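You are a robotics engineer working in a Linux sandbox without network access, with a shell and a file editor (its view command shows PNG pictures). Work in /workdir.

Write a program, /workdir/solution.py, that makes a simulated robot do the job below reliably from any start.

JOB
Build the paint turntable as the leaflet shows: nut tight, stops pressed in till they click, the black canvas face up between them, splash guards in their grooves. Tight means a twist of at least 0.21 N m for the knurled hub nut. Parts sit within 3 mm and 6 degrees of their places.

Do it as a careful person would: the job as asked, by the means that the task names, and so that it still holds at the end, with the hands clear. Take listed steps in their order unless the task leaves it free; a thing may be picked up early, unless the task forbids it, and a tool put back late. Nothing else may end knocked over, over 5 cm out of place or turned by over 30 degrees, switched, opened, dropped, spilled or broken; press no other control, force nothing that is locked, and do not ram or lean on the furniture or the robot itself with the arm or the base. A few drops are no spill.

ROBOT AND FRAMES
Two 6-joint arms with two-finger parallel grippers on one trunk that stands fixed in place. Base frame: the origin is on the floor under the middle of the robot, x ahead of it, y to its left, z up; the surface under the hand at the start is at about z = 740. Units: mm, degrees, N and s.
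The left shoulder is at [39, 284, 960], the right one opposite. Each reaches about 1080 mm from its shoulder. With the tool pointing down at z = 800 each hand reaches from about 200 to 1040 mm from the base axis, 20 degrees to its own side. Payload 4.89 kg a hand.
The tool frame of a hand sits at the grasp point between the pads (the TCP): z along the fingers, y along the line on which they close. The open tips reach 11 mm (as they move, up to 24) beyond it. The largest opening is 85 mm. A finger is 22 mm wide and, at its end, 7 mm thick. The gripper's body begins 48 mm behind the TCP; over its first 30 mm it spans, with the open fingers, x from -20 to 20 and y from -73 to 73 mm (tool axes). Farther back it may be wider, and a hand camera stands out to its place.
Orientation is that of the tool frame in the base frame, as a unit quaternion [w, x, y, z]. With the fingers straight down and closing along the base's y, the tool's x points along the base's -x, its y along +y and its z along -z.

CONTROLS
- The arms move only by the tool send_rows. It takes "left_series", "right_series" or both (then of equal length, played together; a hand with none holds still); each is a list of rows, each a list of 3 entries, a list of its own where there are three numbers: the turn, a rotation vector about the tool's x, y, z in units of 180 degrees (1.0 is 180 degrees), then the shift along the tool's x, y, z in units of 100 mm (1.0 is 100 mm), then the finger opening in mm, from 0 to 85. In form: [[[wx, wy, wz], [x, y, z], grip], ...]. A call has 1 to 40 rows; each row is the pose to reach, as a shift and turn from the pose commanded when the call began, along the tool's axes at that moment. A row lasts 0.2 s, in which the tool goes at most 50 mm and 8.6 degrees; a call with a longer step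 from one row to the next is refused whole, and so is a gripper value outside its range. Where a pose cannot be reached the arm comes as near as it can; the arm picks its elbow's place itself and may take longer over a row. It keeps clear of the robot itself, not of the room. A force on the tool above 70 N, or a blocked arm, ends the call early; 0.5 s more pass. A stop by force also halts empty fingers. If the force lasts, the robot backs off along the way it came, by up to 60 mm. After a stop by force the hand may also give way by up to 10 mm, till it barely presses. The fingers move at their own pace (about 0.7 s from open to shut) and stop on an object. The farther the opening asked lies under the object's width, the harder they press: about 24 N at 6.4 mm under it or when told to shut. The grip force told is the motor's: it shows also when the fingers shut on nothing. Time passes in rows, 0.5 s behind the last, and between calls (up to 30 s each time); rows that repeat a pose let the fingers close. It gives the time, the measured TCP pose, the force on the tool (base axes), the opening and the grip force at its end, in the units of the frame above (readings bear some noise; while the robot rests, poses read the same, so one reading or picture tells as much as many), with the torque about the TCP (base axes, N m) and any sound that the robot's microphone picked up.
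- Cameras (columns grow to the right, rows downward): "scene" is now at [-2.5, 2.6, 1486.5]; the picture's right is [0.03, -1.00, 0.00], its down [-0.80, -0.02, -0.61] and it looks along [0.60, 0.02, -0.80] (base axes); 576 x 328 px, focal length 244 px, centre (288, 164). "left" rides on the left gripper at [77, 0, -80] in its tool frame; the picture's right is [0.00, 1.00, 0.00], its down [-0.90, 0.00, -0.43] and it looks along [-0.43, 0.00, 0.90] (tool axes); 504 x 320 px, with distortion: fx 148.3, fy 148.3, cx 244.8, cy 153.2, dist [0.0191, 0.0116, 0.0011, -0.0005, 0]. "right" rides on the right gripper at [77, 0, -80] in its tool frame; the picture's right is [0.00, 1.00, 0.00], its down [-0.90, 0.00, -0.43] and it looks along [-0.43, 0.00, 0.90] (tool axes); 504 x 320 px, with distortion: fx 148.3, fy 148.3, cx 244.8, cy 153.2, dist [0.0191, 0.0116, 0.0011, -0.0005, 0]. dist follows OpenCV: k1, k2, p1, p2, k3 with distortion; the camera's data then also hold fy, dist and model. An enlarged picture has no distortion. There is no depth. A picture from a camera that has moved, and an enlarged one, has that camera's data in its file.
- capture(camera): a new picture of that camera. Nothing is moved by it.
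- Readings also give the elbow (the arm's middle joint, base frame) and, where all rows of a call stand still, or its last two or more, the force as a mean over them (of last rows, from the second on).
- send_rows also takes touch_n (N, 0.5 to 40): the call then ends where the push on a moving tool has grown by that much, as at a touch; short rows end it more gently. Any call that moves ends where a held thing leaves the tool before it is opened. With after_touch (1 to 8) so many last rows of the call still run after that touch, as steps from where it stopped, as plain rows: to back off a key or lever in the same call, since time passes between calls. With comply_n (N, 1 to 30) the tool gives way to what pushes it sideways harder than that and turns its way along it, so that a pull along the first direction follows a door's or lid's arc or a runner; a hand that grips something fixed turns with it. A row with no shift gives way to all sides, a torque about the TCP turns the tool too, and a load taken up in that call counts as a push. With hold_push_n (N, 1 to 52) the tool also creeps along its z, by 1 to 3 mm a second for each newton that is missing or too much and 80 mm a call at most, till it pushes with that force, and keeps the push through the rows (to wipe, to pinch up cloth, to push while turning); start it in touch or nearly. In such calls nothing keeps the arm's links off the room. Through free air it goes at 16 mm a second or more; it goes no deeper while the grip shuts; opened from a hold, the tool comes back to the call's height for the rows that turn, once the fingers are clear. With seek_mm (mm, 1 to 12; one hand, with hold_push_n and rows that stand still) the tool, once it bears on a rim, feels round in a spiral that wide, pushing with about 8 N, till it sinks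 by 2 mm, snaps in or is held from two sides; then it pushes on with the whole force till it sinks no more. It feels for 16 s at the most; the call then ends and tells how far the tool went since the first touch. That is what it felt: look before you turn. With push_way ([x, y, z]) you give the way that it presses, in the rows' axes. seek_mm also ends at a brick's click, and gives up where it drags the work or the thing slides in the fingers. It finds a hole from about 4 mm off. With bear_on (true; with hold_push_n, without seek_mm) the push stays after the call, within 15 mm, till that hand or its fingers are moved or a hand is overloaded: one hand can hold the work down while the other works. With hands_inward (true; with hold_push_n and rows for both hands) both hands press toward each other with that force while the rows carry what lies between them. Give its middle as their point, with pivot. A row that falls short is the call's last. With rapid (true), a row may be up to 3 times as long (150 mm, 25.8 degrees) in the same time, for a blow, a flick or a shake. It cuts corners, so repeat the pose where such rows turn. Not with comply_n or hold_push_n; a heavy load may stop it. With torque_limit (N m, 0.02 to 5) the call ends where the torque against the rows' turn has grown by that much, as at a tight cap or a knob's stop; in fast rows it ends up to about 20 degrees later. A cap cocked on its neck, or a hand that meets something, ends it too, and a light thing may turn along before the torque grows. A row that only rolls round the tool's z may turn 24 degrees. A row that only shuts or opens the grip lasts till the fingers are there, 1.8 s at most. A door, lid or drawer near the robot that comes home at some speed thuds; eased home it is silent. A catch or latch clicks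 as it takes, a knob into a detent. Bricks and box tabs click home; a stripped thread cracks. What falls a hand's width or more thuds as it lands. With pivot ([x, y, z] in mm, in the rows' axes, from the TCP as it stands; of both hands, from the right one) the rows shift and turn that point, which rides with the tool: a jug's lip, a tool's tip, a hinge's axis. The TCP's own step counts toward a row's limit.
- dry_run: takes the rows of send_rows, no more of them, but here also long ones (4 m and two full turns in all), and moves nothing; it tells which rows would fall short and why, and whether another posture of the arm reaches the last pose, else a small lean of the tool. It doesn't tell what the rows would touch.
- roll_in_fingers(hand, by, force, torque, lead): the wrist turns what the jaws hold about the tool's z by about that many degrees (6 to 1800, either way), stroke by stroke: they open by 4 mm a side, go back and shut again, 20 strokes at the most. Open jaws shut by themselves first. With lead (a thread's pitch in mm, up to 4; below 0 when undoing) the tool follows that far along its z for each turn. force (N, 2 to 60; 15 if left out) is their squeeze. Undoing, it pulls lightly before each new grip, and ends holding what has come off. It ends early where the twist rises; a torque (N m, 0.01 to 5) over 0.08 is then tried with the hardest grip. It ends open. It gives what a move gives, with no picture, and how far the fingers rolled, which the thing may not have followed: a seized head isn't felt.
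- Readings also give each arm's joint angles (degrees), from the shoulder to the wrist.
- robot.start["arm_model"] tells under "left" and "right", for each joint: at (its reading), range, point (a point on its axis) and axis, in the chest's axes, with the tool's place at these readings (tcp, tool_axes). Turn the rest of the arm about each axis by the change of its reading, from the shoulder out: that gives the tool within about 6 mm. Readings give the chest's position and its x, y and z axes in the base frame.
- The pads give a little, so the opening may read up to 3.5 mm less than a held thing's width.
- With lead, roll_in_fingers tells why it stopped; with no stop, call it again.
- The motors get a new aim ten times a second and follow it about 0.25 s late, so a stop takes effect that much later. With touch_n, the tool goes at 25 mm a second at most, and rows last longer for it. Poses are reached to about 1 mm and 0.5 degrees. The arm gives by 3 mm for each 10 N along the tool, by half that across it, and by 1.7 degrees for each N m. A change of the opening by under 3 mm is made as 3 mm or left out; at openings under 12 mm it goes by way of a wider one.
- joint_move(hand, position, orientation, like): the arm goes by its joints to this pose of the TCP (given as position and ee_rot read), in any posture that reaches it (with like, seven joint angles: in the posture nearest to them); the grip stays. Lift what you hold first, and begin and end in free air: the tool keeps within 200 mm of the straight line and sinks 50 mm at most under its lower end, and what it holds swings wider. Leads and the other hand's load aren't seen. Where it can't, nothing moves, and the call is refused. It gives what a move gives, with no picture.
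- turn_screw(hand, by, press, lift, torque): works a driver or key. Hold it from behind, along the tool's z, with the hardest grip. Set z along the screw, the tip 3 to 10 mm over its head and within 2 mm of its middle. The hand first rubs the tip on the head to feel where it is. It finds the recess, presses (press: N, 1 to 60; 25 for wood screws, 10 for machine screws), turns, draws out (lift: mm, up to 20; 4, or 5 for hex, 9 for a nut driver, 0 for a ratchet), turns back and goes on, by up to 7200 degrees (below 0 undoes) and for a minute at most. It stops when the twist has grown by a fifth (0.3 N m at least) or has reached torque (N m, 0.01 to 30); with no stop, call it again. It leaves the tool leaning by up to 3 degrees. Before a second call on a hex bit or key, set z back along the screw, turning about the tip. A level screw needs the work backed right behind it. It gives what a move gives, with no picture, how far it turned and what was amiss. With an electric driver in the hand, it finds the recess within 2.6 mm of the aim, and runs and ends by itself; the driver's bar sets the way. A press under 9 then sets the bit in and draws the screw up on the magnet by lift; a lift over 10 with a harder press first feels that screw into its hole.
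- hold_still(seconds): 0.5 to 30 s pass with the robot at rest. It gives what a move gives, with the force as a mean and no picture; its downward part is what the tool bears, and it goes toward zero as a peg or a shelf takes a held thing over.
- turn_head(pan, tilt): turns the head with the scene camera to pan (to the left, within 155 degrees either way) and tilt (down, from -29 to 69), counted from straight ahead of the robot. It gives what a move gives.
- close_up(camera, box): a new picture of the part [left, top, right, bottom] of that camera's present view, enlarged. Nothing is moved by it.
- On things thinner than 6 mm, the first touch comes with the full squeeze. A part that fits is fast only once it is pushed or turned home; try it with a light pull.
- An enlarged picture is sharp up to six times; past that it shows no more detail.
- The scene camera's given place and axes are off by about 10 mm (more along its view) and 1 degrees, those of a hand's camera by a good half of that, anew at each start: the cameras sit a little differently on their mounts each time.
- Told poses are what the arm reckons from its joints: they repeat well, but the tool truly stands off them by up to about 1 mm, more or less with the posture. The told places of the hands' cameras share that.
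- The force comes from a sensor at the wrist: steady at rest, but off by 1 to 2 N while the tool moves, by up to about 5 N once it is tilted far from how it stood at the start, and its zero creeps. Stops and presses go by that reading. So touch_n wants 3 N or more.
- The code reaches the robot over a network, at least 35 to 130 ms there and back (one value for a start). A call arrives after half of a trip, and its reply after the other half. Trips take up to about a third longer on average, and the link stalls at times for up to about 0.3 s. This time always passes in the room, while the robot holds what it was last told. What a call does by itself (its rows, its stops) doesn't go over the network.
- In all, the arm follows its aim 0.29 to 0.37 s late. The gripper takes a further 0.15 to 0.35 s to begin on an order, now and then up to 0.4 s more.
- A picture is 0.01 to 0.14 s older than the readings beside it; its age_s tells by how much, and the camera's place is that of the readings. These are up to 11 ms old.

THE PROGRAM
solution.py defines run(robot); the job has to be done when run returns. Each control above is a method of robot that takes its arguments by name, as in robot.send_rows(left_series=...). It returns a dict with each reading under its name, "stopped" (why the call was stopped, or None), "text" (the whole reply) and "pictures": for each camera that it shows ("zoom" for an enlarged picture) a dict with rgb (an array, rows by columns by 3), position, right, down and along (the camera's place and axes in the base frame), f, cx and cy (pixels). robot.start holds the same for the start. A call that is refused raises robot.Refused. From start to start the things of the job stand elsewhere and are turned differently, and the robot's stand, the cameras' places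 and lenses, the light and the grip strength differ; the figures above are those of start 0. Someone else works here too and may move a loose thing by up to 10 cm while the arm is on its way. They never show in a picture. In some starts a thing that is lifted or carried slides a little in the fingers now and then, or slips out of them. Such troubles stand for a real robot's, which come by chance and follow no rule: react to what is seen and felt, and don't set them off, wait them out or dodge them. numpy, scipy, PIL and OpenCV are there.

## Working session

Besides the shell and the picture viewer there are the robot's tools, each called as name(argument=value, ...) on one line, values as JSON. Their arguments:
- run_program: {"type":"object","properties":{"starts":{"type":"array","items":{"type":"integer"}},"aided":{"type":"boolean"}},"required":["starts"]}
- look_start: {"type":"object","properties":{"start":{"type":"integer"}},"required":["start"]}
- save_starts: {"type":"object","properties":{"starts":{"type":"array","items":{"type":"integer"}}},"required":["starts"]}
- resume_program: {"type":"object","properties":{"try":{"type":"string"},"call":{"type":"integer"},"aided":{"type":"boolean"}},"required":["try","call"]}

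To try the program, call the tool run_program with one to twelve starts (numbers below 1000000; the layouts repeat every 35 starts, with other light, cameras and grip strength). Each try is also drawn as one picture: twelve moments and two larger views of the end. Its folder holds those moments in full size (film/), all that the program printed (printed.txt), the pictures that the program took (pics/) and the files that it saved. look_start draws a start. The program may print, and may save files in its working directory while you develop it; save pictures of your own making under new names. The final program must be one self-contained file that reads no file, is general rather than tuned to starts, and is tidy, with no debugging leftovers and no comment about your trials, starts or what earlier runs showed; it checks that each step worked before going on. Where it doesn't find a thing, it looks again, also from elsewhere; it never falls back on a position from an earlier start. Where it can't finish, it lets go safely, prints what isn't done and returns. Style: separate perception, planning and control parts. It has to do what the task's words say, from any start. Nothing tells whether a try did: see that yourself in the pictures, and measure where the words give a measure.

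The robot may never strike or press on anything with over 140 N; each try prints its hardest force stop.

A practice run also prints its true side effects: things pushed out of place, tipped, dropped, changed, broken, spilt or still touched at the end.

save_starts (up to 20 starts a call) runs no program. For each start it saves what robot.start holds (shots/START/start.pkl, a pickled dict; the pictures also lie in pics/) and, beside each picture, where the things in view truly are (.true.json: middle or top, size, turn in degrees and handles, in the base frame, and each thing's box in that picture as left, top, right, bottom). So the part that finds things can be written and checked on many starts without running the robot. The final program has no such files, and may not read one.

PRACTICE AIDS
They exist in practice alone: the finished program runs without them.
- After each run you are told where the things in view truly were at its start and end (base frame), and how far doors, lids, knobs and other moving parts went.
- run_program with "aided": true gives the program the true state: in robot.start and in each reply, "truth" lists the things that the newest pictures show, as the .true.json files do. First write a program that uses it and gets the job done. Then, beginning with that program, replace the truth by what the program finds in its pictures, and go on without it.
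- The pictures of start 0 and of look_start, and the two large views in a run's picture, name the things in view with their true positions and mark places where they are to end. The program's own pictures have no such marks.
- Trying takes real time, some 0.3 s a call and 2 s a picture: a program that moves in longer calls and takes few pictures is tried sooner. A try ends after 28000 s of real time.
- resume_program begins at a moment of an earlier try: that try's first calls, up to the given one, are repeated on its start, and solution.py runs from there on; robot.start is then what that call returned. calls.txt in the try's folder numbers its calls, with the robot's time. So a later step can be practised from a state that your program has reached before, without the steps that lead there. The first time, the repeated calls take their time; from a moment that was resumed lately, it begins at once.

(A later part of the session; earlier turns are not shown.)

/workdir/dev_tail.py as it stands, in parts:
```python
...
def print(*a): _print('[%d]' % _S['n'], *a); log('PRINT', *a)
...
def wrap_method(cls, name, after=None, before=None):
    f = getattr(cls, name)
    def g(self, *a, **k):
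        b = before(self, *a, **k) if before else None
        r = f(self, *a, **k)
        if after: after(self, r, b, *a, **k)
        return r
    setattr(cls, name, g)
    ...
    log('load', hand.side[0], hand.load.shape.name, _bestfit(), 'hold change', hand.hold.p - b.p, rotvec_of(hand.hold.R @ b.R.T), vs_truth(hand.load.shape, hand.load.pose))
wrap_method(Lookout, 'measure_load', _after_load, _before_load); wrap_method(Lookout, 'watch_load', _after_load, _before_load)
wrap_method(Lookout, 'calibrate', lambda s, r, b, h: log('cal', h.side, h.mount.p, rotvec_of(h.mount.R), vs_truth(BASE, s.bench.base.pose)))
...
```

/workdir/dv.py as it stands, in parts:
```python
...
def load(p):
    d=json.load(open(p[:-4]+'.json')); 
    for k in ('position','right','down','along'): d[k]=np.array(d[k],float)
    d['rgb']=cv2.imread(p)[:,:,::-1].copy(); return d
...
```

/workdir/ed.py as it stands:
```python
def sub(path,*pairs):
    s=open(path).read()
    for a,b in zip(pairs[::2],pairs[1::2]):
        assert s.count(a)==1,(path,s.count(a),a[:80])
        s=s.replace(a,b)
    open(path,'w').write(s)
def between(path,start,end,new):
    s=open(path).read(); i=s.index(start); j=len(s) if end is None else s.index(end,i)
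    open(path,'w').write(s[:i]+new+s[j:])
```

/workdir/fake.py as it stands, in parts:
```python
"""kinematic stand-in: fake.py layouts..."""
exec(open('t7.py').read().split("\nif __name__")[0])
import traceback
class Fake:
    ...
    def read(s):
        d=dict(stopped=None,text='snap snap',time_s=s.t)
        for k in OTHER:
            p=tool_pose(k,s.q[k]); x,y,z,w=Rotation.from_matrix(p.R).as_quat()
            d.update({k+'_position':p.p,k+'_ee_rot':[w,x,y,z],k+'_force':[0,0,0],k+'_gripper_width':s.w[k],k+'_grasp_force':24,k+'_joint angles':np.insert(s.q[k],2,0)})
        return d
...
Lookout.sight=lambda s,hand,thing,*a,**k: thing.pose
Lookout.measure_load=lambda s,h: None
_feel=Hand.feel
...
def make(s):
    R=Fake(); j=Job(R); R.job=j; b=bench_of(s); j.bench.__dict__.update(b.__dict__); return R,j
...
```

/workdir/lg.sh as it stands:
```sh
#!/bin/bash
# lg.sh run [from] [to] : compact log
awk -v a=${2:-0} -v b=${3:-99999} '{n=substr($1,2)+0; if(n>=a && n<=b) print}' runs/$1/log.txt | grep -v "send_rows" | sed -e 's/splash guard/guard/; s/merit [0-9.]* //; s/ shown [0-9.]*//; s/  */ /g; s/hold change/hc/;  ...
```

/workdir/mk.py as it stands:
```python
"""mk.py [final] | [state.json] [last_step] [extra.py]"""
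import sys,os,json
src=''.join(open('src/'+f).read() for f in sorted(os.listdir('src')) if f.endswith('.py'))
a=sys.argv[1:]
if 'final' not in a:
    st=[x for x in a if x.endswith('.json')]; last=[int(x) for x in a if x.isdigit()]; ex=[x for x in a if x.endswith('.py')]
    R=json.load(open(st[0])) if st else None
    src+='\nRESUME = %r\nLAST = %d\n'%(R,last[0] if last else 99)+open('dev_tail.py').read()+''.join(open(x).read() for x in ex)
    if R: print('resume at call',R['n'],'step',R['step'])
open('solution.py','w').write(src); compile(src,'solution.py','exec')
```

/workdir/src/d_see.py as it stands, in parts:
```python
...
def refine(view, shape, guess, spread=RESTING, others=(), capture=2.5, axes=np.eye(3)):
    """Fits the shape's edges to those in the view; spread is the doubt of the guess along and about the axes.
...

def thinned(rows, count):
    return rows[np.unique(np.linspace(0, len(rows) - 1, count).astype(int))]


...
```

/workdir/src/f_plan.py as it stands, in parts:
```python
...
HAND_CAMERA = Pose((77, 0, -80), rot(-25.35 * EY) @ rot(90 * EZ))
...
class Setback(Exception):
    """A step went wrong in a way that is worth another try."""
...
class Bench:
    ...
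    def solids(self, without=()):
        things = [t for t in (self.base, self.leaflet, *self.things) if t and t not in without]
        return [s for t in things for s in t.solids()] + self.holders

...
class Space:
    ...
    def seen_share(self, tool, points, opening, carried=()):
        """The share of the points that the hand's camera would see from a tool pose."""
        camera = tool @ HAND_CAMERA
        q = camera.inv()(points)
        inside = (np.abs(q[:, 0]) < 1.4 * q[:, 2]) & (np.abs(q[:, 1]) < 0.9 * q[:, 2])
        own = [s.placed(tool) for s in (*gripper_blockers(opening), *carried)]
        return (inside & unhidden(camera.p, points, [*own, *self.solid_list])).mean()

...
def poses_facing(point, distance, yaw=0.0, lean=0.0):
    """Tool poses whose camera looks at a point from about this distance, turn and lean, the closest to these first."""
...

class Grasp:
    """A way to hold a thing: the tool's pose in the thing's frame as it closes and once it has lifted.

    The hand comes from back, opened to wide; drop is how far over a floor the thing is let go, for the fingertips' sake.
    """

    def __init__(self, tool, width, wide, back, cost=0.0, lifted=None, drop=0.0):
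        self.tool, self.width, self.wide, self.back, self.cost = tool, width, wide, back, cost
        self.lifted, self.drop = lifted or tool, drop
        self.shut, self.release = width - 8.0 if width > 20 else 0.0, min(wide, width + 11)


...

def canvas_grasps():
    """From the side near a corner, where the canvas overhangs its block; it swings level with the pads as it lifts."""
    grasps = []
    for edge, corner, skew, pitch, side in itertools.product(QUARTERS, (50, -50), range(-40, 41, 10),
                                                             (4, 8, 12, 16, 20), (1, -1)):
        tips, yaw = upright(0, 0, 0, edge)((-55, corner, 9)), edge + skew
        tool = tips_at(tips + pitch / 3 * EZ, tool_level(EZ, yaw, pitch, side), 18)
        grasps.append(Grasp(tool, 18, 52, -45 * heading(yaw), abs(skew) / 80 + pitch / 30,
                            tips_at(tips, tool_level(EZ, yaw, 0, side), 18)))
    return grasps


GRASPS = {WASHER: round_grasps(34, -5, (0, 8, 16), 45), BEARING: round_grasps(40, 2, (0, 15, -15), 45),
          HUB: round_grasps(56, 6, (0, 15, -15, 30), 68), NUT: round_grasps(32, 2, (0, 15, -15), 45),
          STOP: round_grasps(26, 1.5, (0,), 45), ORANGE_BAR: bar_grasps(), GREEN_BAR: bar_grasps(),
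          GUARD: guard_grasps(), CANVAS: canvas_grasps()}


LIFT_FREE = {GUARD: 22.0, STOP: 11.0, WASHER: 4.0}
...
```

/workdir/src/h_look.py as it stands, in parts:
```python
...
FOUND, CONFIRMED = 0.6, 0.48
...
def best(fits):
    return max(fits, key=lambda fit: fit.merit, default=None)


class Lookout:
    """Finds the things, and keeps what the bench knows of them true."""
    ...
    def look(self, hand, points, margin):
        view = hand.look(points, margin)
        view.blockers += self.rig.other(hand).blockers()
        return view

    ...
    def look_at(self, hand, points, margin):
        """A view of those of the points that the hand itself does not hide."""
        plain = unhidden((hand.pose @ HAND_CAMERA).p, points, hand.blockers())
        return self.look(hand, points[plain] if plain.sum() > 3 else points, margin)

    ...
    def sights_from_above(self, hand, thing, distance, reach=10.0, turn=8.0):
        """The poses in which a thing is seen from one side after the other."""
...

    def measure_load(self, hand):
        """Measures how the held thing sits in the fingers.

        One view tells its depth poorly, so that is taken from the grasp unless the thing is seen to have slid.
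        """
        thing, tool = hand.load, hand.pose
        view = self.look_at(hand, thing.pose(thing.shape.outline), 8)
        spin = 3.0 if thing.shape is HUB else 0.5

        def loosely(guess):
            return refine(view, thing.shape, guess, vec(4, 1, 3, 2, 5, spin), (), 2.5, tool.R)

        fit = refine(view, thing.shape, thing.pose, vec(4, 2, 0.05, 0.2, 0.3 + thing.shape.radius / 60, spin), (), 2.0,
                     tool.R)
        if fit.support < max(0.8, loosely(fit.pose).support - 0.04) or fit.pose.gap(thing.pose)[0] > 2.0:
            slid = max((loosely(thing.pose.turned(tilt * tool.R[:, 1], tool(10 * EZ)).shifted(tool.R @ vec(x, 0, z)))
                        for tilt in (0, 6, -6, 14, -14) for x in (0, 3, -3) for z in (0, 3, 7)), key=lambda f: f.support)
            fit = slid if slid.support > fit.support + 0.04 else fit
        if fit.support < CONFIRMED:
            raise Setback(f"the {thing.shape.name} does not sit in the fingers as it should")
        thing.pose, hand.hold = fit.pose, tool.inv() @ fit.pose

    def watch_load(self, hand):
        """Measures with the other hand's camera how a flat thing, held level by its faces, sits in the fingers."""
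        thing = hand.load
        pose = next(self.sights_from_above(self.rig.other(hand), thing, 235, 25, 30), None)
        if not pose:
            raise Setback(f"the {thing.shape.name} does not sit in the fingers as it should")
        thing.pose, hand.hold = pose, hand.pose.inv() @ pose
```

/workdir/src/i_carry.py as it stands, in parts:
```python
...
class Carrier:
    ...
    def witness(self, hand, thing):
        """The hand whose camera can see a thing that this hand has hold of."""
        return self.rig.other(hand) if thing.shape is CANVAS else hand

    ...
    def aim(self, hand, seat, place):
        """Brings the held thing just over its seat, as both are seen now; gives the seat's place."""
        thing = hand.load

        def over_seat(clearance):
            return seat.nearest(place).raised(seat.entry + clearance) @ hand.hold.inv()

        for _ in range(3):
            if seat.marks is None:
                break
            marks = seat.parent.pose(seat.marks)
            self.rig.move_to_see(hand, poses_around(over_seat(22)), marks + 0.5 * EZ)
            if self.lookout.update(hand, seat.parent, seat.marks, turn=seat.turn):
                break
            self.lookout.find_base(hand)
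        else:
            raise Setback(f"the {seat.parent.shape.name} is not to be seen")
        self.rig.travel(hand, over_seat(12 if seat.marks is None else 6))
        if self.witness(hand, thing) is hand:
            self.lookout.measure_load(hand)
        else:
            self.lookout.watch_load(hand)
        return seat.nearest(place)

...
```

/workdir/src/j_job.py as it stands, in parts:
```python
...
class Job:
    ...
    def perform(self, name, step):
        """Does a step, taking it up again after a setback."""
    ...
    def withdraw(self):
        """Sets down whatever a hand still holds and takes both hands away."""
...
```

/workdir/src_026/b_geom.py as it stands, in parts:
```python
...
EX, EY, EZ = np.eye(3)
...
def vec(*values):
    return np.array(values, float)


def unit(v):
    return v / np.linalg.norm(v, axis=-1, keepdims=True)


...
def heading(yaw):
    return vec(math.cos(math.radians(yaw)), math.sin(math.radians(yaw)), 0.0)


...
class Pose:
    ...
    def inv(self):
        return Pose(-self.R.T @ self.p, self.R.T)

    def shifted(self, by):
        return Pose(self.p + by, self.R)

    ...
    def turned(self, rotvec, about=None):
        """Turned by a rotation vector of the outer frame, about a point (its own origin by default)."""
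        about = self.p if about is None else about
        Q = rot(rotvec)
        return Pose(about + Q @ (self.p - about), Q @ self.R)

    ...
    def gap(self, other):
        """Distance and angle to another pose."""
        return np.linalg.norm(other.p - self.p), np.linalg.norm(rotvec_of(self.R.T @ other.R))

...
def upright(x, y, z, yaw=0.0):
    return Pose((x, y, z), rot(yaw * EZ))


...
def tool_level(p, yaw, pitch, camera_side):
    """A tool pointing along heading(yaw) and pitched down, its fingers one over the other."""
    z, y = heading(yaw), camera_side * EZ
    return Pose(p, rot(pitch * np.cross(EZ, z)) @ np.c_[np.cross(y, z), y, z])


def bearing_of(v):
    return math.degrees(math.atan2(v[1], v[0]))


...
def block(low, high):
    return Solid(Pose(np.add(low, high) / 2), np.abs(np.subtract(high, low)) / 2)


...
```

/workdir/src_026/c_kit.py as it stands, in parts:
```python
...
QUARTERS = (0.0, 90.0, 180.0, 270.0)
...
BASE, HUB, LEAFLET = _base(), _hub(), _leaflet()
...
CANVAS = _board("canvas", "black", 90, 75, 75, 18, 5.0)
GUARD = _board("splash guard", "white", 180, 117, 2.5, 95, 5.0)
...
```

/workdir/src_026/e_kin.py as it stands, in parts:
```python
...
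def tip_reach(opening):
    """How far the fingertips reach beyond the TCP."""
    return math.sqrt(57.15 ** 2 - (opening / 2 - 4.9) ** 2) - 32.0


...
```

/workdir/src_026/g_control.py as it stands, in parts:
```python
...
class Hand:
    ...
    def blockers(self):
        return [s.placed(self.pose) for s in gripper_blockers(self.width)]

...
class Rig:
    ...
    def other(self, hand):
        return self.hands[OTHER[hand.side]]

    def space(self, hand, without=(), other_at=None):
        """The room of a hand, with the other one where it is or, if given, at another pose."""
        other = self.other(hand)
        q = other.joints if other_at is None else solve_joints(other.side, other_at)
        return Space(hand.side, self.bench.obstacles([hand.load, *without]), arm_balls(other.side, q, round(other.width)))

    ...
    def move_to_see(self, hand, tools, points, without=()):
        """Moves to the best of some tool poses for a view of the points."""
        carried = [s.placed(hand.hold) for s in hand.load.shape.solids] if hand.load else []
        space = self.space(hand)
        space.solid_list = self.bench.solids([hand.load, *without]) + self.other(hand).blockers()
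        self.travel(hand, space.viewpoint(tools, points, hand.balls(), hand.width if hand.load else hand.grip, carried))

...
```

View /workdir/v/a.png

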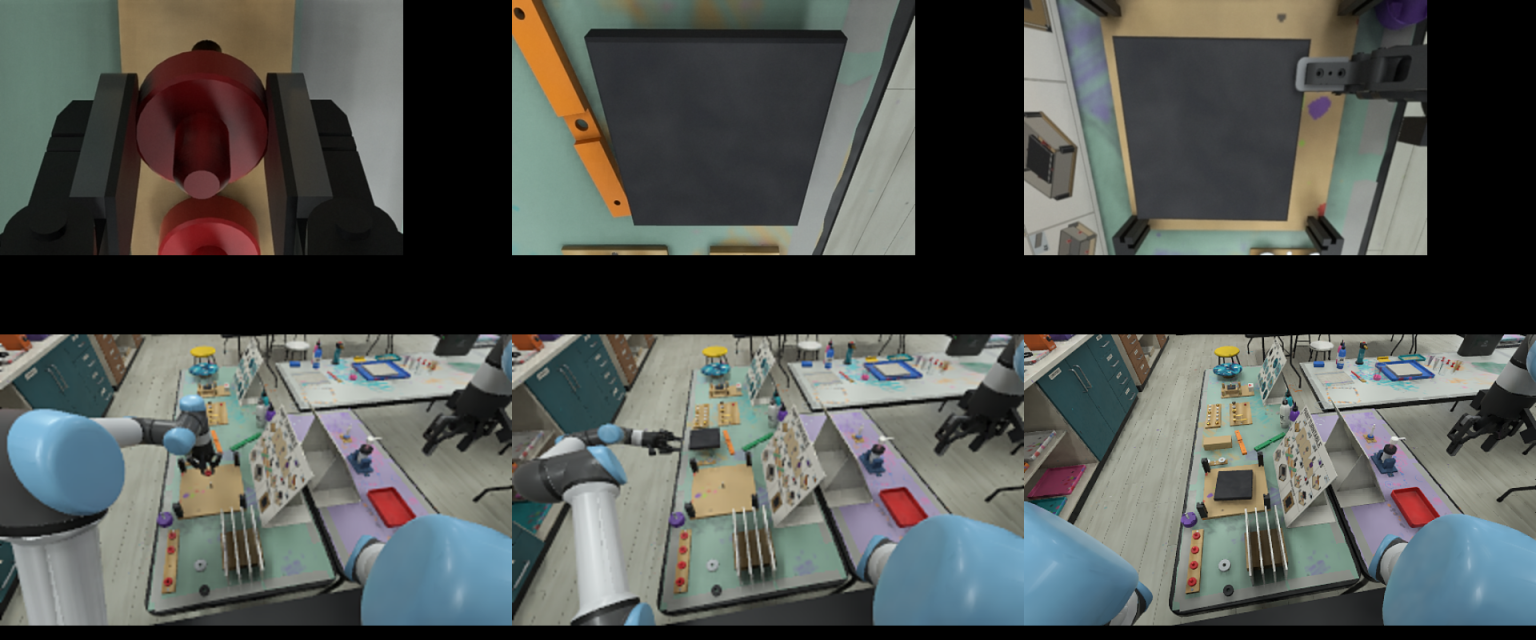

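```bash
cd /workdir; cp -r src src_027; python3 - <<'E'
from ed import *
between('src/f_plan.py','def canvas_grasps','GRASPS = {','''def canvas_grasps():
    """From the side near a corner, where the canvas overhangs its block.

    The lower pad meets its rim first and scoops it up, so that it swings level with the pads as it lifts.
    """
    def on_lower_pad(rim, tool, opening):
        return tool.shifted(rim - tool((0, -np.sign(tool.R[2, 1]) * opening / 2, tip_reach(opening) - 26)))

    grasps = []
    for edge, corner, skew, pitch, side in itertools.product(QUARTERS, (50, -50), range(-40, 41, 10),
                                                             (4, 8, 12, 16, 20), (1, -1)):
        rim, yaw = upright(0, 0, 0, edge)((-75, corner - skew / 3, 0)), edge + skew
        grasps.append(Grasp(on_lower_pad(rim, tool_level(EZ, yaw, pitch, side), 40), 18, 52, -52 * heading(yaw),
                            abs(skew) / 80 + pitch / 30, on_lower_pad(rim, tool_level(EZ, yaw, 0, side), 18)))
    return grasps


''')
between('src/h_look.py','    def measure_load',None,'''    def measure_load(self, hand):
        """Measures how the held thing sits in the fingers."""
        thing = hand.load
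        pose = {CANVAS: self.held_canvas, GUARD: self.held_guard}.get(thing.shape, self.held_part)(hand)
        if not pose:
            raise Setback(f"the {thing.shape.name} does not sit in the fingers as it should")
        thing.pose, hand.hold = pose, hand.pose.inv() @ pose

    def held_part(self, hand):
        """One view tells a part's depth poorly, so that is taken from the grasp unless it is seen to have slid."""
        thing, tool = hand.load, hand.pose
        view = self.look_at(hand, thing.pose(thing.shape.outline), 8)
        spin = 3.0 if thing.shape is HUB else 0.5
        firm, loose = vec(4, 2, 0.05, 0.2, 0.3 + thing.shape.radius / 60, spin), vec(4, 1, 3, 2, 5, spin)
        fit = refine(view, thing.shape, thing.pose, firm, (), 2.0, tool.R)
        freed = refine(view, thing.shape, fit.pose, loose, (), 2.5, tool.R)
        if fit.support < max(0.8, freed.support - 0.04) or fit.pose.gap(thing.pose)[0] > 2.0:
            slid = slid_fit(view, thing, tool, loose, (0, 6, -6, 14, -14), 2.5)
            fit = slid if slid.support > fit.support + 0.04 else fit
        return fit.pose if fit.support > CONFIRMED else None

    def held_canvas(self, hand):
        """The camera of the hand that holds the canvas sees it edge on, so the other one looks from above."""
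        return next(self.sights_from_above(self.rig.other(hand), hand.load, 235, 25, 30), None)

    def held_guard(self, hand):
        """The other hand's camera sees a guard's face and so its slant; the holding hand's own tells the rest best."""
        guard, tool, watcher = hand.load, hand.pose, self.rig.other(hand)
        rim, loose = guard.pose(GUARD.edges[::5, :3]), vec(8, 0.7, 8, 0.3, 10, 0.3)
        self.rig.move_to_see(watcher, poses_before_face(rim.mean(axis=0), guard.pose.R[:, 1], watcher.pose), rim, [guard])
        view, others = self.look(watcher, rim, 25), self.bench.solids([guard])
        fit = refine(view, GUARD, guard.pose, loose, others, 4.0, tool.R)
        if fit.support < 0.75:
            fit = best([fit, slid_fit(view, guard, tool, loose, range(-16, 17, 4), 5.0, others)])
        if fit.support < CONFIRMED:
            return None
        view = self.look_at(hand, fit.pose(GUARD.outline), 8)
        return refine(view, GUARD, fit.pose, vec(1.5, 1.5, 0.02, 0.2, 0.02, 0.5), (), 2.0, tool.R).pose
''')
sub('src/d_see.py','def thinned(rows','''def slid_fit(view, thing, tool, spread, turns, capture, others=()):
    """The best fit of a held thing that may have slid along the pads and turned between them."""
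    guesses = (thing.pose.turned(turn * tool.R[:, 1], tool(10 * EZ)).shifted(tool.R @ vec(x, 0, z))
               for turn in turns for x in (0, 3, -3) for z in (0, 3, 7))
    return max((refine(view, thing.shape, guess, spread, others, capture, tool.R) for guess in guesses),
               key=lambda fit: fit.support)


def thinned(rows''')
sub('src/f_plan.py','class Grasp:','''def poses_before_face(middle, normal, present):
    """Tool poses whose camera sees an upright face from either side, the present one and the squarest first."""
    def squareness(tool):
        return abs(unit(middle - tool(HAND_CAMERA.p)) @ normal)

    tools = [tool for way in (normal, -normal) for tool in poses_facing(middle, 270, bearing_of(way), 30)]
    tools = sorted((tool for tool in tools if squareness(tool) > 0.4), key=lambda tool: -squareness(tool))
    return sorted(tools, key=lambda tool: tool.gap(present)[0] > 25)


class Grasp:''')
sub('src/i_carry.py','''        if self.witness(hand, thing) is hand:
            self.lookout.measure_load(hand)
        else:
            self.lookout.watch_load(hand)
''','''        self.lookout.measure_load(hand)
''')
sub('dev_tail.py',"; wrap_method(Lookout, 'watch_load', _after_load, _before_load)","")
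sub('fake.py',"Lookout.measure_load=lambda s,h: None","""Lookout.held_part=lambda s,h: h.load.pose
def _hg(s,hand):
    guard, tool, watcher = hand.load, hand.pose, s.rig.other(hand); rim=guard.pose(GUARD.edges[::5,:3]); t0=s.link.robot.t
    s.rig.move_to_see(watcher, poses_before_face(rim.mean(axis=0), guard.pose.R[:, 1], watcher.pose), rim, [guard])
    sp=s.rig.space(watcher); sp.solid_list=s.bench.solids([guard])+hand.blockers(); d=rim.mean(axis=0)-watcher.pose(HAND_CAMERA.p)
    print('   watch',watcher.side,'seen %.2f square %.2f dist %.0f t %.0f'%(sp.seen_share(watcher.pose,rim,watcher.grip),abs(unit(d)@guard.pose.R[:,1]),np.linalg.norm(d),s.link.robot.t-t0))
    return guard.pose
Lookout.held_guard=_hg""")
E
cat > t28.py <<'E'
exec(open('fake.py').read().rsplit('\nif __name__',1)[0])
for s in [int(a) for a in sys.argv[1:]]:
    R,j=make(s); print(s)
    try: j.perform('g',j.guards); j.withdraw(); print(s,'ok',R.t)
    except Exception as e: print(s,repr(e),traceback.format_exc()[-600:])
E
(python3 t28.py 0 1 2 3 5 > f1.txt 2>&1 &  python3 t28.py 8 10 12 15 17 > f2.txt 2>&1; wait); cat f1.txt f2.txt
```

```text
0
   watch right seen 0.97 square 0.96 dist 270 t 6
   watch right seen 0.91 square 0.96 dist 360 t 5
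   watch right seen 0.97 square 0.96 dist 270 t 6
   watch right seen 0.90 square 0.88 dist 360 t 5
0 ok 162.70000000000002
1
   watch left seen 0.97 square 0.96 dist 270 t 8
   watch right seen 0.97 square 0.96 dist 270 t 5
   watch right seen 0.97 square 0.96 dist 270 t 5
   watch left seen 0.97 square 0.96 dist 270 t 7
1 ok 158.50000000000006
2
   watch right seen 0.97 square 0.96 dist 270 t 6
   watch right seen 0.97 square 0.96 dist 270 t 5
   watch right seen 0.97 square 0.96 dist 270 t 6
   watch right seen 0.90 square 0.77 dist 360 t 4
2 ok 158.90000000000003
3
   watch right seen 0.97 square 0.96 dist 270 t 5
   watch right seen 0.97 square 0.96 dist 270 t 5
   watch right seen 0.97 square 0.96 dist 270 t 5
   watch right seen 0.90 square 0.77 dist 360 t 4
3 ok 158.30000000000004
5
   watch left seen 0.97 square 0.96 dist 270 t 8
   watch right seen 0.97 square 0.96 dist 270 t 5
   watch right seen 0.97 square 0.96 dist 270 t 5
   watch left seen 0.97 square 0.96 dist 270 t 7
5 ok 158.50000000000003
8
   watch right seen 0.97 square 0.96 dist 270 t 6
   watch right seen 0.97 square 0.96 dist 270 t 5
   watch right seen 0.97 square 0.96 dist 270 t 6
   watch right seen 0.90 square 0.77 dist 360 t 4
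8 ok 160.30000000000004
10
   watch left seen 0.97 square 0.96 dist 270 t 8
   watch right seen 0.97 square 0.96 dist 270 t 5
   watch right seen 0.97 square 0.96 dist 270 t 5
   watch left seen 0.97 square 0.96 dist 270 t 7
10 ok 158.10000000000005
12
   watch right seen 0.97 square 0.96 dist 270 t 7
   watch right seen 0.91 square 0.96 dist 360 t 6
   watch right seen 0.97 square 0.96 dist 270 t 7
   watch right seen 0.90 square 0.77 dist 310 t 4
12 ok 162.70000000000005
15
   watch right seen 0.97 square 0.96 dist 270 t 8
   watch right seen 0.91 square 0.96 dist 360 t 6
   watch right seen 0.97 square 0.96 dist 270 t 8
   watch right seen 0.90 square 0.88 dist 360 t 5
15 ok 166.50000000000006
17
   watch right seen 0.97 square 0.96 dist 270 t 6
   watch right seen 0.97 square 0.96 dist 270 t 5
   watch right seen 0.97 square 0.96 dist 270 t 6
   watch right seen 0.90 square 0.77 dist 360 t 4
17 ok 160.30000000000004
```

```bash
cd /workdir; python3 - <<'E'
from ed import *
between('src/f_plan.py','def poses_before_face','class Grasp:','''def poses_before_face(middle, normal, present):
    """Tool poses whose camera looks down on an upright face from either side, those by the present one first."""
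    pairs = zip(*(poses_facing(middle, 270, bearing_of(way), 36) for way in (normal, -normal)))
    tools = [tool for pair in pairs for tool in pair if abs(unit(middle - tool(HAND_CAMERA.p)) @ normal) > 0.45]
    return sorted(tools, key=lambda tool: tool.gap(present)[0] > 25)


''')
E
(python3 fake.py 0 1 > f1.txt 2>&1 &  python3 fake.py 10 12 > f2.txt 2>&1; wait); cat f1.txt f2.txt
```

```text
   watch right seen 0.97 square 0.98 dist 270 t 7
   watch right seen 0.90 square 0.69 dist 310 t 6
   watch right seen 0.97 square 0.98 dist 270 t 6
   watch right seen 0.90 square 0.69 dist 310 t 4
0 23+3 22+2 21+2 34+3 24+2 29+3 20+3 27+1 85+10 34+9 79+9 25+1 149+11 | total 584+60
   watch left seen 0.97 square 0.98 dist 270 t 8
   watch right seen 0.90 square 0.69 dist 310 t 5
   watch right seen 0.97 square 0.98 dist 270 t 6
   watch left seen 0.97 square 0.98 dist 270 t 7
1 24+3 29+3 24+2 34+3 23+2 30+3 21+3 25+1 115+14 41+8 78+10 25+1 155+10 | total 636+63
   watch left seen 0.97 square 0.98 dist 270 t 8
   watch right seen 0.90 square 0.69 dist 310 t 5
   watch right seen 0.97 square 0.98 dist 270 t 5
   watch left seen 0.97 square 0.98 dist 270 t 7
10 23+3 30+3 23+3 21+2 35+3 29+3 22+3 26+1 89+9 35+8 82+9 25+1 155+10 | total 606+59
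   watch right seen 0.97 square 0.98 dist 270 t 7
   watch right seen 0.90 square 0.69 dist 310 t 6
   watch right seen 0.97 square 0.98 dist 270 t 7
   watch right seen 0.90 square 0.69 dist 310 t 5
12 22+3 22+3 25+3 21+2 22+2 21+2 22+2 29+2 98+10 43+10 79+11 25+1 150+11 | total 590+61
```

```bash
cd /workdir; python3 - <<'E'
from ed import *
sub('src/f_plan.py','''    tools = [tool for pair in pairs for tool in pair if abs(unit(middle - tool(HAND_CAMERA.p)) @ normal) > 0.45]
''','''    tools = [tool for pair in pairs for tool in pair
             if 0.45 < abs(unit(middle - tool(HAND_CAMERA.p)) @ normal) < 0.88]
''')
E
(python3 t28.py 0 1 > f1.txt 2>&1 &  python3 t28.py 10 12 > f2.txt 2>&1; wait); cat f1.txt f2.txt | cut -c1-60; python3 mk.py
```

```text
0
   watch right seen 0.90 square 0.83 dist 310 t 6
   watch left seen 0.90 square 0.69 dist 310 t 5
   watch right seen 0.90 square 0.83 dist 270 t 6
   watch right seen 0.90 square 0.69 dist 310 t 4
0 ok 163.10000000000005
1
   watch left seen 0.97 square 0.85 dist 270 t 7
   watch right seen 0.90 square 0.69 dist 310 t 5
   watch right seen 0.90 square 0.83 dist 270 t 4
   watch left seen 0.90 square 0.69 dist 310 t 7
1 ok 156.30000000000007
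10
   watch left seen 0.97 square 0.85 dist 270 t 7
   watch right seen 0.90 square 0.69 dist 310 t 5
   watch right seen 0.90 square 0.83 dist 270 t 4
   watch left seen 0.90 square 0.69 dist 310 t 7
10 ok 156.5
12
   watch right seen 0.90 square 0.83 dist 310 t 6
   watch left seen 0.90 square 0.69 dist 310 t 4
   watch right seen 0.90 square 0.83 dist 270 t 6
   watch left seen 0.90 square 0.69 dist 310 t 5
12 ok 159.30000000000007
```

run_program(starts=[0,1,10,12], aided=true)

```text
start 0: the program ran to its end; ended at 1022 s after 431 calls; force stops 0; side effects: none; picture: runs/028_start0/film.png
truly, at the start (base frame, mm): turntable base middle [713.0, 12.0, 783.0], turned -93.0 degrees; wide washer middle [891.0, 71.0, 759.0], turned 180.0 degrees; wide washer middle [891.0, -1.0, 759.0], turned 180.0 degrees; thrust bearing middle [408.0, -18.0, 745.0], turned -27.0 degrees; turntable hub middle [505.0, -17.0, 768.0], turned -53.0 degrees; orange cross arm middle [1055.0, -126.0, 747.0], turned 167.0 degrees; green cross arm middle [961.0, -212.0, 747.0], turned -174.0 degrees; black primed canvas middle [1025.0, 20.0, 789.0], turned 180.0 degrees; splash guard middle [410.0, -103.0, 793.0], turned 180.0 degrees; splash guard middle [410.0, -138.0, 793.0], turned 180.0 degrees; splash guard middle [410.0, -173.0, 793.0], turned 180.0 degrees; splash guard middle [410.0, -208.0, 793.0], turned 180.0 degrees; knurled hub nut middle [324.0, -12.0, 747.0], turned -167.0 degrees; canvas stop middle [496.0, 85.0, 761.0], turned 180.0 degrees; canvas stop middle [442.0, 85.0, 761.0], turned 180.0 degrees; canvas stop middle [388.0, 85.0, 761.0], turned 180.0 degrees
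truly, at the end (base frame, mm): turntable base middle [713.0, 12.0, 783.0], turned -93.0 degrees; wide washer middle [712.0, 11.0, 809.0], turned -168.0 degrees; wide washer middle [713.0, 12.0, 758.0], turned 178.0 degrees; thrust bearing middle [713.0, 11.0, 764.0], turned -18.0 degrees; turntable hub middle [713.0, 11.0, 798.0], turned -5.0 degrees; orange cross arm middle [713.0, 11.0, 801.0], turned 177.0 degrees; green cross arm middle [713.0, 11.0, 801.0], turned -94.0 degrees; black primed canvas middle [712.0, 11.0, 827.0], turned 176.0 degrees; splash guard middle [410.0, -103.0, 793.0], turned 180.0 degrees; splash guard middle [410.0, -138.0, 793.0], turned 180.0 degrees; splash guard middle [410.0, -173.0, 793.0], turned 180.0 degrees; splash guard middle [835.0, 3.0, 838.0], turned 87.0 degrees; knurled hub nut middle [713.0, 11.0, 817.0], turned -139.0 degrees; canvas stop middle [794.0, 7.0, 815.0], turned 178.0 degrees; canvas stop middle [632.0, 15.0, 815.0], turned 177.0 degrees; canvas stop middle [719.0, 92.0, 815.0], turned 86.0 degrees
[97] Again: lay in the orange arm, as there is no room for the fingers.
[426] Stopped, as no free path for the left arm to [ 393. -209.  882.]. Not done: put in the splash guards.

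start 1: the program ran to its end; ended at 1099 s after 414 calls; force stops 0; side effects: none; picture: runs/028_start1/film.png
truly, at the start (base frame, mm): turntable base middle [701.0, -146.0, 783.0], turned -92.0 degrees; wide washer middle [891.0, 21.0, 759.0], turned 180.0 degrees; thrust bearing middle [760.0, 56.0, 745.0], turned -37.0 degrees; turntable hub middle [501.0, -90.0, 768.0], turned -158.0 degrees; orange cross arm middle [1023.0, -172.0, 747.0], turned -145.0 degrees; green cross arm middle [1001.0, -271.0, 747.0], turned -1.0 degrees; black primed canvas middle [1025.0, -30.0, 789.0], turned -180.0 degrees; splash guard middle [410.0, -153.0, 793.0], turned -180.0 degrees; splash guard middle [410.0, -187.0, 793.0], turned -180.0 degrees; splash guard middle [410.0, -223.0, 793.0], turned -180.0 degrees; splash guard middle [410.0, -257.0, 793.0], turned -180.0 degrees; knurled hub nut middle [366.0, -88.0, 747.0], turned 147.0 degrees; canvas stop middle [496.0, 35.0, 761.0], turned -180.0 degrees; canvas stop middle [442.0, 35.0, 761.0], turned -180.0 degrees; canvas stop middle [388.0, 35.0, 761.0], turned -180.0 degrees; canvas stop middle [334.0, 35.0, 761.0], turned -180.0 degrees
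truly, at the end (base frame, mm): turntable base middle [701.0, -146.0, 783.0], turned -92.0 degrees; wide washer middle [701.0, -146.0, 809.0], turned 177.0 degrees; thrust bearing middle [701.0, -146.0, 764.0], turned -45.0 degrees; turntable hub middle [701.0, -146.0, 798.0], turned -95.0 degrees; orange cross arm middle [701.0, -147.0, 801.0], turned 177.0 degrees; green cross arm middle [701.0, -146.0, 801.0], turned 87.0 degrees; black primed canvas middle [700.0, -147.0, 827.0], turned 177.0 degrees; splash guard middle [696.0, -268.0, 804.0], turned 178.0 degrees; splash guard middle [578.0, -142.0, 804.0], turned 88.0 degrees; splash guard middle [704.0, -24.0, 804.0], turned 178.0 degrees; splash guard middle [823.0, -151.0, 804.0], turned -92.0 degrees; knurled hub nut middle [701.0, -146.0, 817.0], turned -171.0 degrees; canvas stop middle [782.0, -151.0, 815.0], turned 176.0 degrees; canvas stop middle [620.0, -142.0, 815.0], turned 176.0 degrees; canvas stop middle [705.0, -65.0, 815.0], turned 88.0 degrees; canvas stop middle [697.0, -227.0, 815.0], turned -164.0 degrees

start 10: the program ran to its end; ended at 1075 s after 416 calls; force stops 0; side effects: none; picture: runs/028_start10/film.png
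truly, at the start (base frame, mm): turntable base middle [705.0, -110.0, 783.0], turned 180.0 degrees; wide washer middle [891.0, 21.0, 759.0], turned 180.0 degrees; wide washer middle [891.0, -51.0, 759.0], turned 180.0 degrees; thrust bearing middle [616.0, 69.0, 745.0], turned -73.0 degrees; turntable hub middle [449.0, -77.0, 768.0], turned -177.0 degrees; orange cross arm middle [979.0, -179.0, 747.0], turned -27.0 degrees; green cross arm middle [994.0, -264.0, 747.0], turned 0.0 degrees; black primed canvas middle [1025.0, -30.0, 789.0], turned 180.0 degrees; splash guard middle [410.0, -153.0, 793.0], turned 180.0 degrees; splash guard middle [410.0, -188.0, 793.0], turned 180.0 degrees; splash guard middle [410.0, -223.0, 793.0], turned 180.0 degrees; splash guard middle [410.0, -258.0, 793.0], turned 180.0 degrees; knurled hub nut middle [335.0, -66.0, 747.0], turned -142.0 degrees; canvas stop middle [496.0, 35.0, 761.0], turned 180.0 degrees; canvas stop middle [442.0, 35.0, 761.0], turned 180.0 degrees; canvas stop middle [388.0, 35.0, 761.0], turned 180.0 degrees
truly, at the end (base frame, mm): turntable base middle [705.0, -110.0, 783.0], turned 180.0 degrees; wide washer middle [705.0, -110.0, 809.0], turned -166.0 degrees; wide washer middle [705.0, -111.0, 758.0], turned -165.0 degrees; thrust bearing middle [705.0, -110.0, 764.0], turned -15.0 degrees; turntable hub middle [705.0, -111.0, 798.0], turned 178.0 degrees; orange cross arm middle [705.0, -110.0, 801.0], turned -2.0 degrees; green cross arm middle [705.0, -110.0, 801.0], turned 89.0 degrees; black primed canvas middle [705.0, -110.0, 827.0], turned 178.0 degrees; splash guard middle [704.0, -232.0, 804.0], turned 180.0 degrees; splash guard middle [582.0, -110.0, 804.0], turned 90.0 degrees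; splash guard middle [705.0, 12.0, 804.0], turned 180.0 degrees; splash guard middle [827.0, -110.0, 804.0], turned -90.0 degrees; knurled hub nut middle [705.0, -111.0, 817.0], turned -99.0 degrees; canvas stop middle [786.0, -113.0, 815.0], turned 178.0 degrees; canvas stop middle [623.0, -108.0, 815.0], turned 178.0 degrees; canvas stop middle [706.0, -29.0, 815.0], turned 89.0 degrees
[95] orange cross arm: what the left hand held slipped out

start 12: the program ran to its end; ended at 1177 s after 548 calls; force stops 0; side effects: none; picture: runs/028_start12/film.png
truly, at the start (base frame, mm): turntable base middle [655.0, 90.0, 783.0], turned -180.0 degrees; wide washer middle [841.0, 221.0, 759.0], turned 180.0 degrees; wide washer middle [841.0, 149.0, 759.0], turned 180.0 degrees; thrust bearing middle [326.0, 138.0, 745.0], turned -166.0 degrees; turntable hub middle [525.0, 271.0, 768.0], turned 179.0 degrees; orange cross arm middle [979.0, 56.0, 747.0], turned 9.0 degrees; green cross arm middle [956.0, -100.0, 747.0], turned -58.0 degrees; black primed canvas middle [975.0, 170.0, 789.0], turned -180.0 degrees; splash guard middle [360.0, 47.0, 793.0], turned -180.0 degrees; splash guard middle [360.0, 13.0, 793.0], turned -180.0 degrees; splash guard middle [360.0, -23.0, 793.0], turned -180.0 degrees; splash guard middle [360.0, -57.0, 793.0], turned -180.0 degrees; knurled hub nut middle [244.0, 125.0, 747.0], turned -119.0 degrees; canvas stop middle [446.0, 235.0, 761.0], turned -180.0 degrees; canvas stop middle [392.0, 235.0, 761.0], turned -180.0 degrees; canvas stop middle [338.0, 235.0, 761.0], turned -180.0 degrees
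truly, at the end (base frame, mm): turntable base middle [655.0, 90.0, 783.0], turned 180.0 degrees; wide washer middle [655.0, 90.0, 809.0], turned -162.0 degrees; wide washer middle [655.0, 90.0, 758.0], turned 165.0 degrees; turntable hub middle [655.0, 89.0, 798.0], turned 89.0 degrees; orange cross arm middle [655.0, 89.0, 801.0], turned 1.0 degrees; green cross arm middle [655.0, 90.0, 801.0], turned -89.0 degrees; black primed canvas middle [656.0, 91.0, 827.0], turned 180.0 degrees; splash guard middle [360.0, 47.0, 793.0], turned -180.0 degrees; splash guard middle [532.0, 96.0, 839.0], turned 90.0 degrees; splash guard middle [655.0, 212.0, 804.0], turned -180.0 degrees; splash guard middle [777.0, 90.0, 804.0], turned 90.0 degrees; canvas stop middle [737.0, 90.0, 815.0], turned -180.0 degrees; canvas stop middle [574.0, 89.0, 815.0], turned 179.0 degrees; canvas stop middle [656.0, 8.0, 815.0], turned 91.0 degrees; canvas stop middle [654.0, 171.0, 815.0], turned -89.0 degrees; scrap tray middle [440.0, -610.0, 755.0], turned 0.0 degrees
[64] thrust bearing: what the left hand held slipped out
[542] Stopped, as no free path for the left arm to [343.  12. 881.]. Not done: put in the splash guards.
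```

```bash
cd /workdir; n=$(grep "STEP 11" runs/028_start0/log.txt | sed 's/\[\([0-9]*\).*/\1/'); ./lg.sh 028_start0 $n 999 150; echo; for s in 1 10; do ./lg.sh 028_start$s 300 999 150 | grep -E "load . guard|lower" | tail -12; done
```

```text
[276 729s] pressed 2
[276 729s] === STEP 11 lay in the canvas cpu 69 pics 75
[279 739s] sight l green cross arm sup 0.92 col 0.90 n 138 (1 fits) moved [ 0.18 -0.45] 0.0 | err [ 1.1 -1.1 0. ] yaw 0.3 tt 0
[280 739s] sight l orange cross arm sup 0.97 col 0.98 n 85 (1 fits) moved [-0.17 0.19] 0.0 | err [-0. -0.9 0. ] yaw -0.1 tt 0
[282 742s] sight l canvas sup 0.81 col 1.00 n 158 (1 fits) moved [ 0.25 -0.24] 0.0 | err [-0.8 -1.4 0. ] yaw 0.0 tt 0
[291 762s] sight l green cross arm sup 0.93 col 0.95 n 137 (1 fits) moved [-0.05 0.83] 0.5 | err [ 1.1 -1.4 0. ] yaw -0.2 tt 0
[292 762s] sight l orange cross arm sup 0.86 col 0.95 n 131 (1 fits) moved [-0.46 0.05] -0.0 | err [-0.4 -1.1 0. ] yaw 0.4 tt 0
[295 775s] sight r green cross arm sup 0.95 col 0.95 n 134 (1 fits) moved [-0. 1.23] 0.2 | err [ 1.1 -0.2 0. ] yaw 0.0 tt 0
[296 775s] sight r orange cross arm sup 0.74 col 1.00 n 128 (1 fits) moved [0.67 0.06] -0.0 | err [0.2 0.2 0. ] yaw 0.6 tt 0
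[299 792s] plan canvas left cost 2.4 wide 52 drop 0.0
[301 797s] seize l canvas True width 21.3 force 23.4 tool [972.1 84.3 799.5] [ 0.16 -0.93 -0.32]
[305 814s] sight r canvas sup 0.99 col 1.00 n 115 (2 fits) moved [4.12 3.43] 1.9 | err [ 0.4 0.7 -0.2] yaw -0.3 tt 0
[305 814s] load l canvas sup 0.99 col 1.00 n 115 (2 fits) hc [-3.53 0.19 -3.95] [-0.08 -1.94 -0.01] | err [ 0.4 0.7 -0.2] yaw -0.3 tt 0
[309 820s] lower True off [-0.4 0.08 -2.08]
[312 823s] sight r canvas sup 1.00 col 1.00 n 120 (1 fits) moved [-0.55 0.14] -0.3 | err [ 1.1 -0. 0. ] yaw 0.7 tt 0
[312 823s] === STEP 12 square the cross to the base cpu 77 pics 84
[321 850s] sight l canvas sup 1.00 col 1.00 n 120 (1 fits) moved [-1.04 -2.33] -1.1 | err [-0. -1.5 0. ] yaw 0.3 tt 0
[321 850s] === STEP 13 put in the guards cpu 78 pics 85
[322 855s] plan guard left cost 0.8 wide 22 drop 0.0
[323 855s] sight l guard sup 0.99 col 0.66 n 163 (1 fits) moved [-0.13 -0.5 ] -0.1 | err [ 0.1 -0.9 0.5] yaw -0.0 tt 0
[325 860s] seize l guard True width 4.9 force 21.5 tool [ 393. -208.9 842.3] [-0. 0. -1.]
[328 868s] sight l base sup 0.91 col 0.99 n 238 (1 fits) moved [-0.04 -0.25] -0.2 | err [ 0.2 -1.8 0.5] yaw 0.2 tt 0
[333 878s] load l guard sup 0.97 col 0.88 n 174 (2 fits) hc [ 0.6 0.38 -0.78] [-0.19 -0.19 -0.12] | err [0.2 0.5 0.7] yaw 0.4 tt 0
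[337 885s] lower False off [-0.06 1.03 13.93]
[340 890s] sight l base sup 0.91 col 1.00 n 237 (1 fits) moved [-0.08 0.47] -0.0 | err [ 0.2 -1.3 0.5] yaw 0.2 tt 0
[344 894s] load l guard sup 0.97 col 0.87 n 175 (2 fits) hc [0.94 0.04 0.47] [ 0.09 -0.03 -0. ] | err [0.2 1.5 0.6] yaw -0.1 tt 1
[349 900s] lower False off [ 0.36 0.98 67.56]
[352 903s] sight l base sup 0.91 col 1.00 n 238 (1 fits) moved [0.05 0.01] -0.0 | err [ 0.2 -1.3 0.5] yaw 0.1 tt 0
[356 906s] load l guard sup 0.98 col 0.89 n 175 (2 fits) hc [-1.45 -0.39 -0.16] [ 0.04 -0.08 0.04] | err [-0.2 -0.7 0.7] yaw 0.2 tt 0
[367 922s] lower False off [-0.16 0.05 21.99]
[370 926s] sight l base sup 0.92 col 1.00 n 235 (1 fits) moved [ 0.08 -0.2 ] 0.0 | err [ 0.3 -1.5 0.5] yaw 0.2 tt 0
[373 928s] load l guard sup 0.96 col 0.81 n 174 (2 fits) hc [ 1.17 0.1 -0.2 ] [-0.04 -0.24 -0.09] | err [-0.1 1.4 0.2] yaw -0.2 tt 0
[376 933s] lower False off [ 0.15 -0.12 68.83]
[379 936s] sight l base sup 0.91 col 0.98 n 234 (1 fits) moved [0.13 0.19] -0.0 | err [ 0.4 -1.3 0.5] yaw 0.2 tt 0
[382 938s] load l guard sup 0.97 col 0.88 n 174 (2 fits) hc [1.05 0.02 4.19] [-0.07 1.61 0.09] | err [ 0.6 0.5 -0. ] yaw -0.2 tt 2
[387 944s] lower False off [ 0.1 0.45 68.58]
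[390 947s] sight l base sup 0.93 col 0.99 n 241 (1 fits) moved [-0.34 -0.3 ] -0.0 | err [ 0.1 -1.6 0.5] yaw 0.1 tt 0
[393 949s] load l guard sup 0.98 col 0.91 n 174 (2 fits) hc [ 0. -0.13 0.19] [ 0.11 -0.21 0.07] | err [0.1 0.3 0.9] yaw 0.4 tt 0
[397 958s] lower False off [-0.26 0.33 3.23]
[400 963s] sight l base sup 0.93 col 0.98 n 239 (1 fits) moved [0.17 0.01] 0.0 | err [ 0.3 -1.6 0.5] yaw 0.2 tt 0
[403 965s] load l guard sup 0.97 col 0.78 n 173 (2 fits) hc [-0.91 0.35 -0.19] [-0.12 -0.02 -0.09] | err [ 0.8 -0.6 0.7] yaw 0.0 tt 0
[406 969s] lower False off [-0.68 -0.08 68.62]
[409 973s] sight l base sup 0.92 col 0.99 n 240 (1 fits) moved [ 0.01 -0.08] 0.0 | err [ 0.3 -1.7 0.5] yaw 0.2 tt 0
[412 974s] load l guard sup 0.98 col 0.90 n 175 (2 fits) hc [ 3.28 -0.6 3.36] [0.06 1.74 0.02] | err [-0.1 0.6 0.4] yaw -0.0 tt 2
[416 980s] lower False off [-0.42 0.9 67.48]
[419 983s] sight l base sup 0.92 col 1.00 n 245 (1 fits) moved [0.05 0.19] 0.0 | err [ 0.3 -1.5 0.5] yaw 0.2 tt 0
[422 985s] load l guard sup 0.99 col 0.77 n 175 (2 fits) hc [-0.5 0.65 -0.57] [-0.04 -0.27 -0. ] | err [0.7 0.9 0.6] yaw 0.1 tt 0
[425 990s] lower False off [ 0.43 0.67 67.59]
[426 991s] PRINT Stopped, as no free path for the left arm to [ 393. -209. 882.]. Not done: put in the guards.
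[431 1022s] END cpu 100 pics 113

[314 877s] lower True off [-0.15 -1.07 -2.48]
[342 944s] load r guard sup 0.97 col 0.64 n 66 (2 fits) hc [-1.19 -0.2 -0.08] [-0. -0.04 -0.03] | err [ 0.3 1.5 -0.1] yaw 0.1 tt 0
[346 953s] lower True off [-0.09 0.39 0.77]
[361 986s] load l guard sup 0.91 col 0.64 n 172 (2 fits) hc [-0.46 0.26 -2.26] [-0.12 -0.15 -0.2 ] | err [0.5 0.4 1.8] yaw 0.2 tt 0
[366 995s] lower True off [ 0.11 -0.3 2.01]
[384 1029s] load l guard sup 0.93 col 0.91 n 172 (2 fits) hc [ 0.81 0.65 -1.09] [-0.16 0.45 -0.2 ] | err [-0.4 -0.2 1.1] yaw 0.3 tt 1
[388 1038s] lower True off [ 0.17 -0.45 1.32]
[405 1074s] load r guard sup 0.95 col 0.73 n 64 (2 fits) hc [ 0.06 -0.17 0.64] [ 0.73 0.43 -0.13] | err [ 1.4 -0.9 0.8] yaw 0.5 tt 0
[409 1083s] lower True off [ 0.09 -0.49 0.79]
[320 852s] lower True off [-0.32 -0.71 -2.23]
[348 920s] load r guard sup 0.89 col 0.60 n 62 (2 fits) hc [ 0.4 -0.82 -1.9 ] [ 0.09 -0.13 -0.09] | err [-0. 0.6 1.5] yaw 0.3 tt 0
[353 930s] lower True off [ 0.02 -0.33 1.66]
[370 968s] load l guard sup 0.89 col 0.69 n 171 (2 fits) hc [ 0.85 1.06 -3.17] [-0.41 -0.06 -0.02] | err [0.5 1. 1.4] yaw 0.0 tt 0
[372 974s] lower True off [-0.03 0.23 1.64]
[387 1006s] load l guard sup 0.90 col 0.93 n 171 (2 fits) hc [ 2.1 1. -0.64] [-0.54 0.13 -0.53] | err [0.5 1.2 0.9] yaw 0.5 tt 0
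[391 1015s] lower True off [0.36 0.43 0.67]
[407 1051s] load r guard sup 0.88 col 0.83 n 172 (2 fits) hc [ 0.81 0.56 -1.15] [ 0.47 0.24 -0.01] | err [0.2 0.7 1.6] yaw 0.0 tt 0
[410 1059s] lower True off [-0.15 -0.06 1.23]
```

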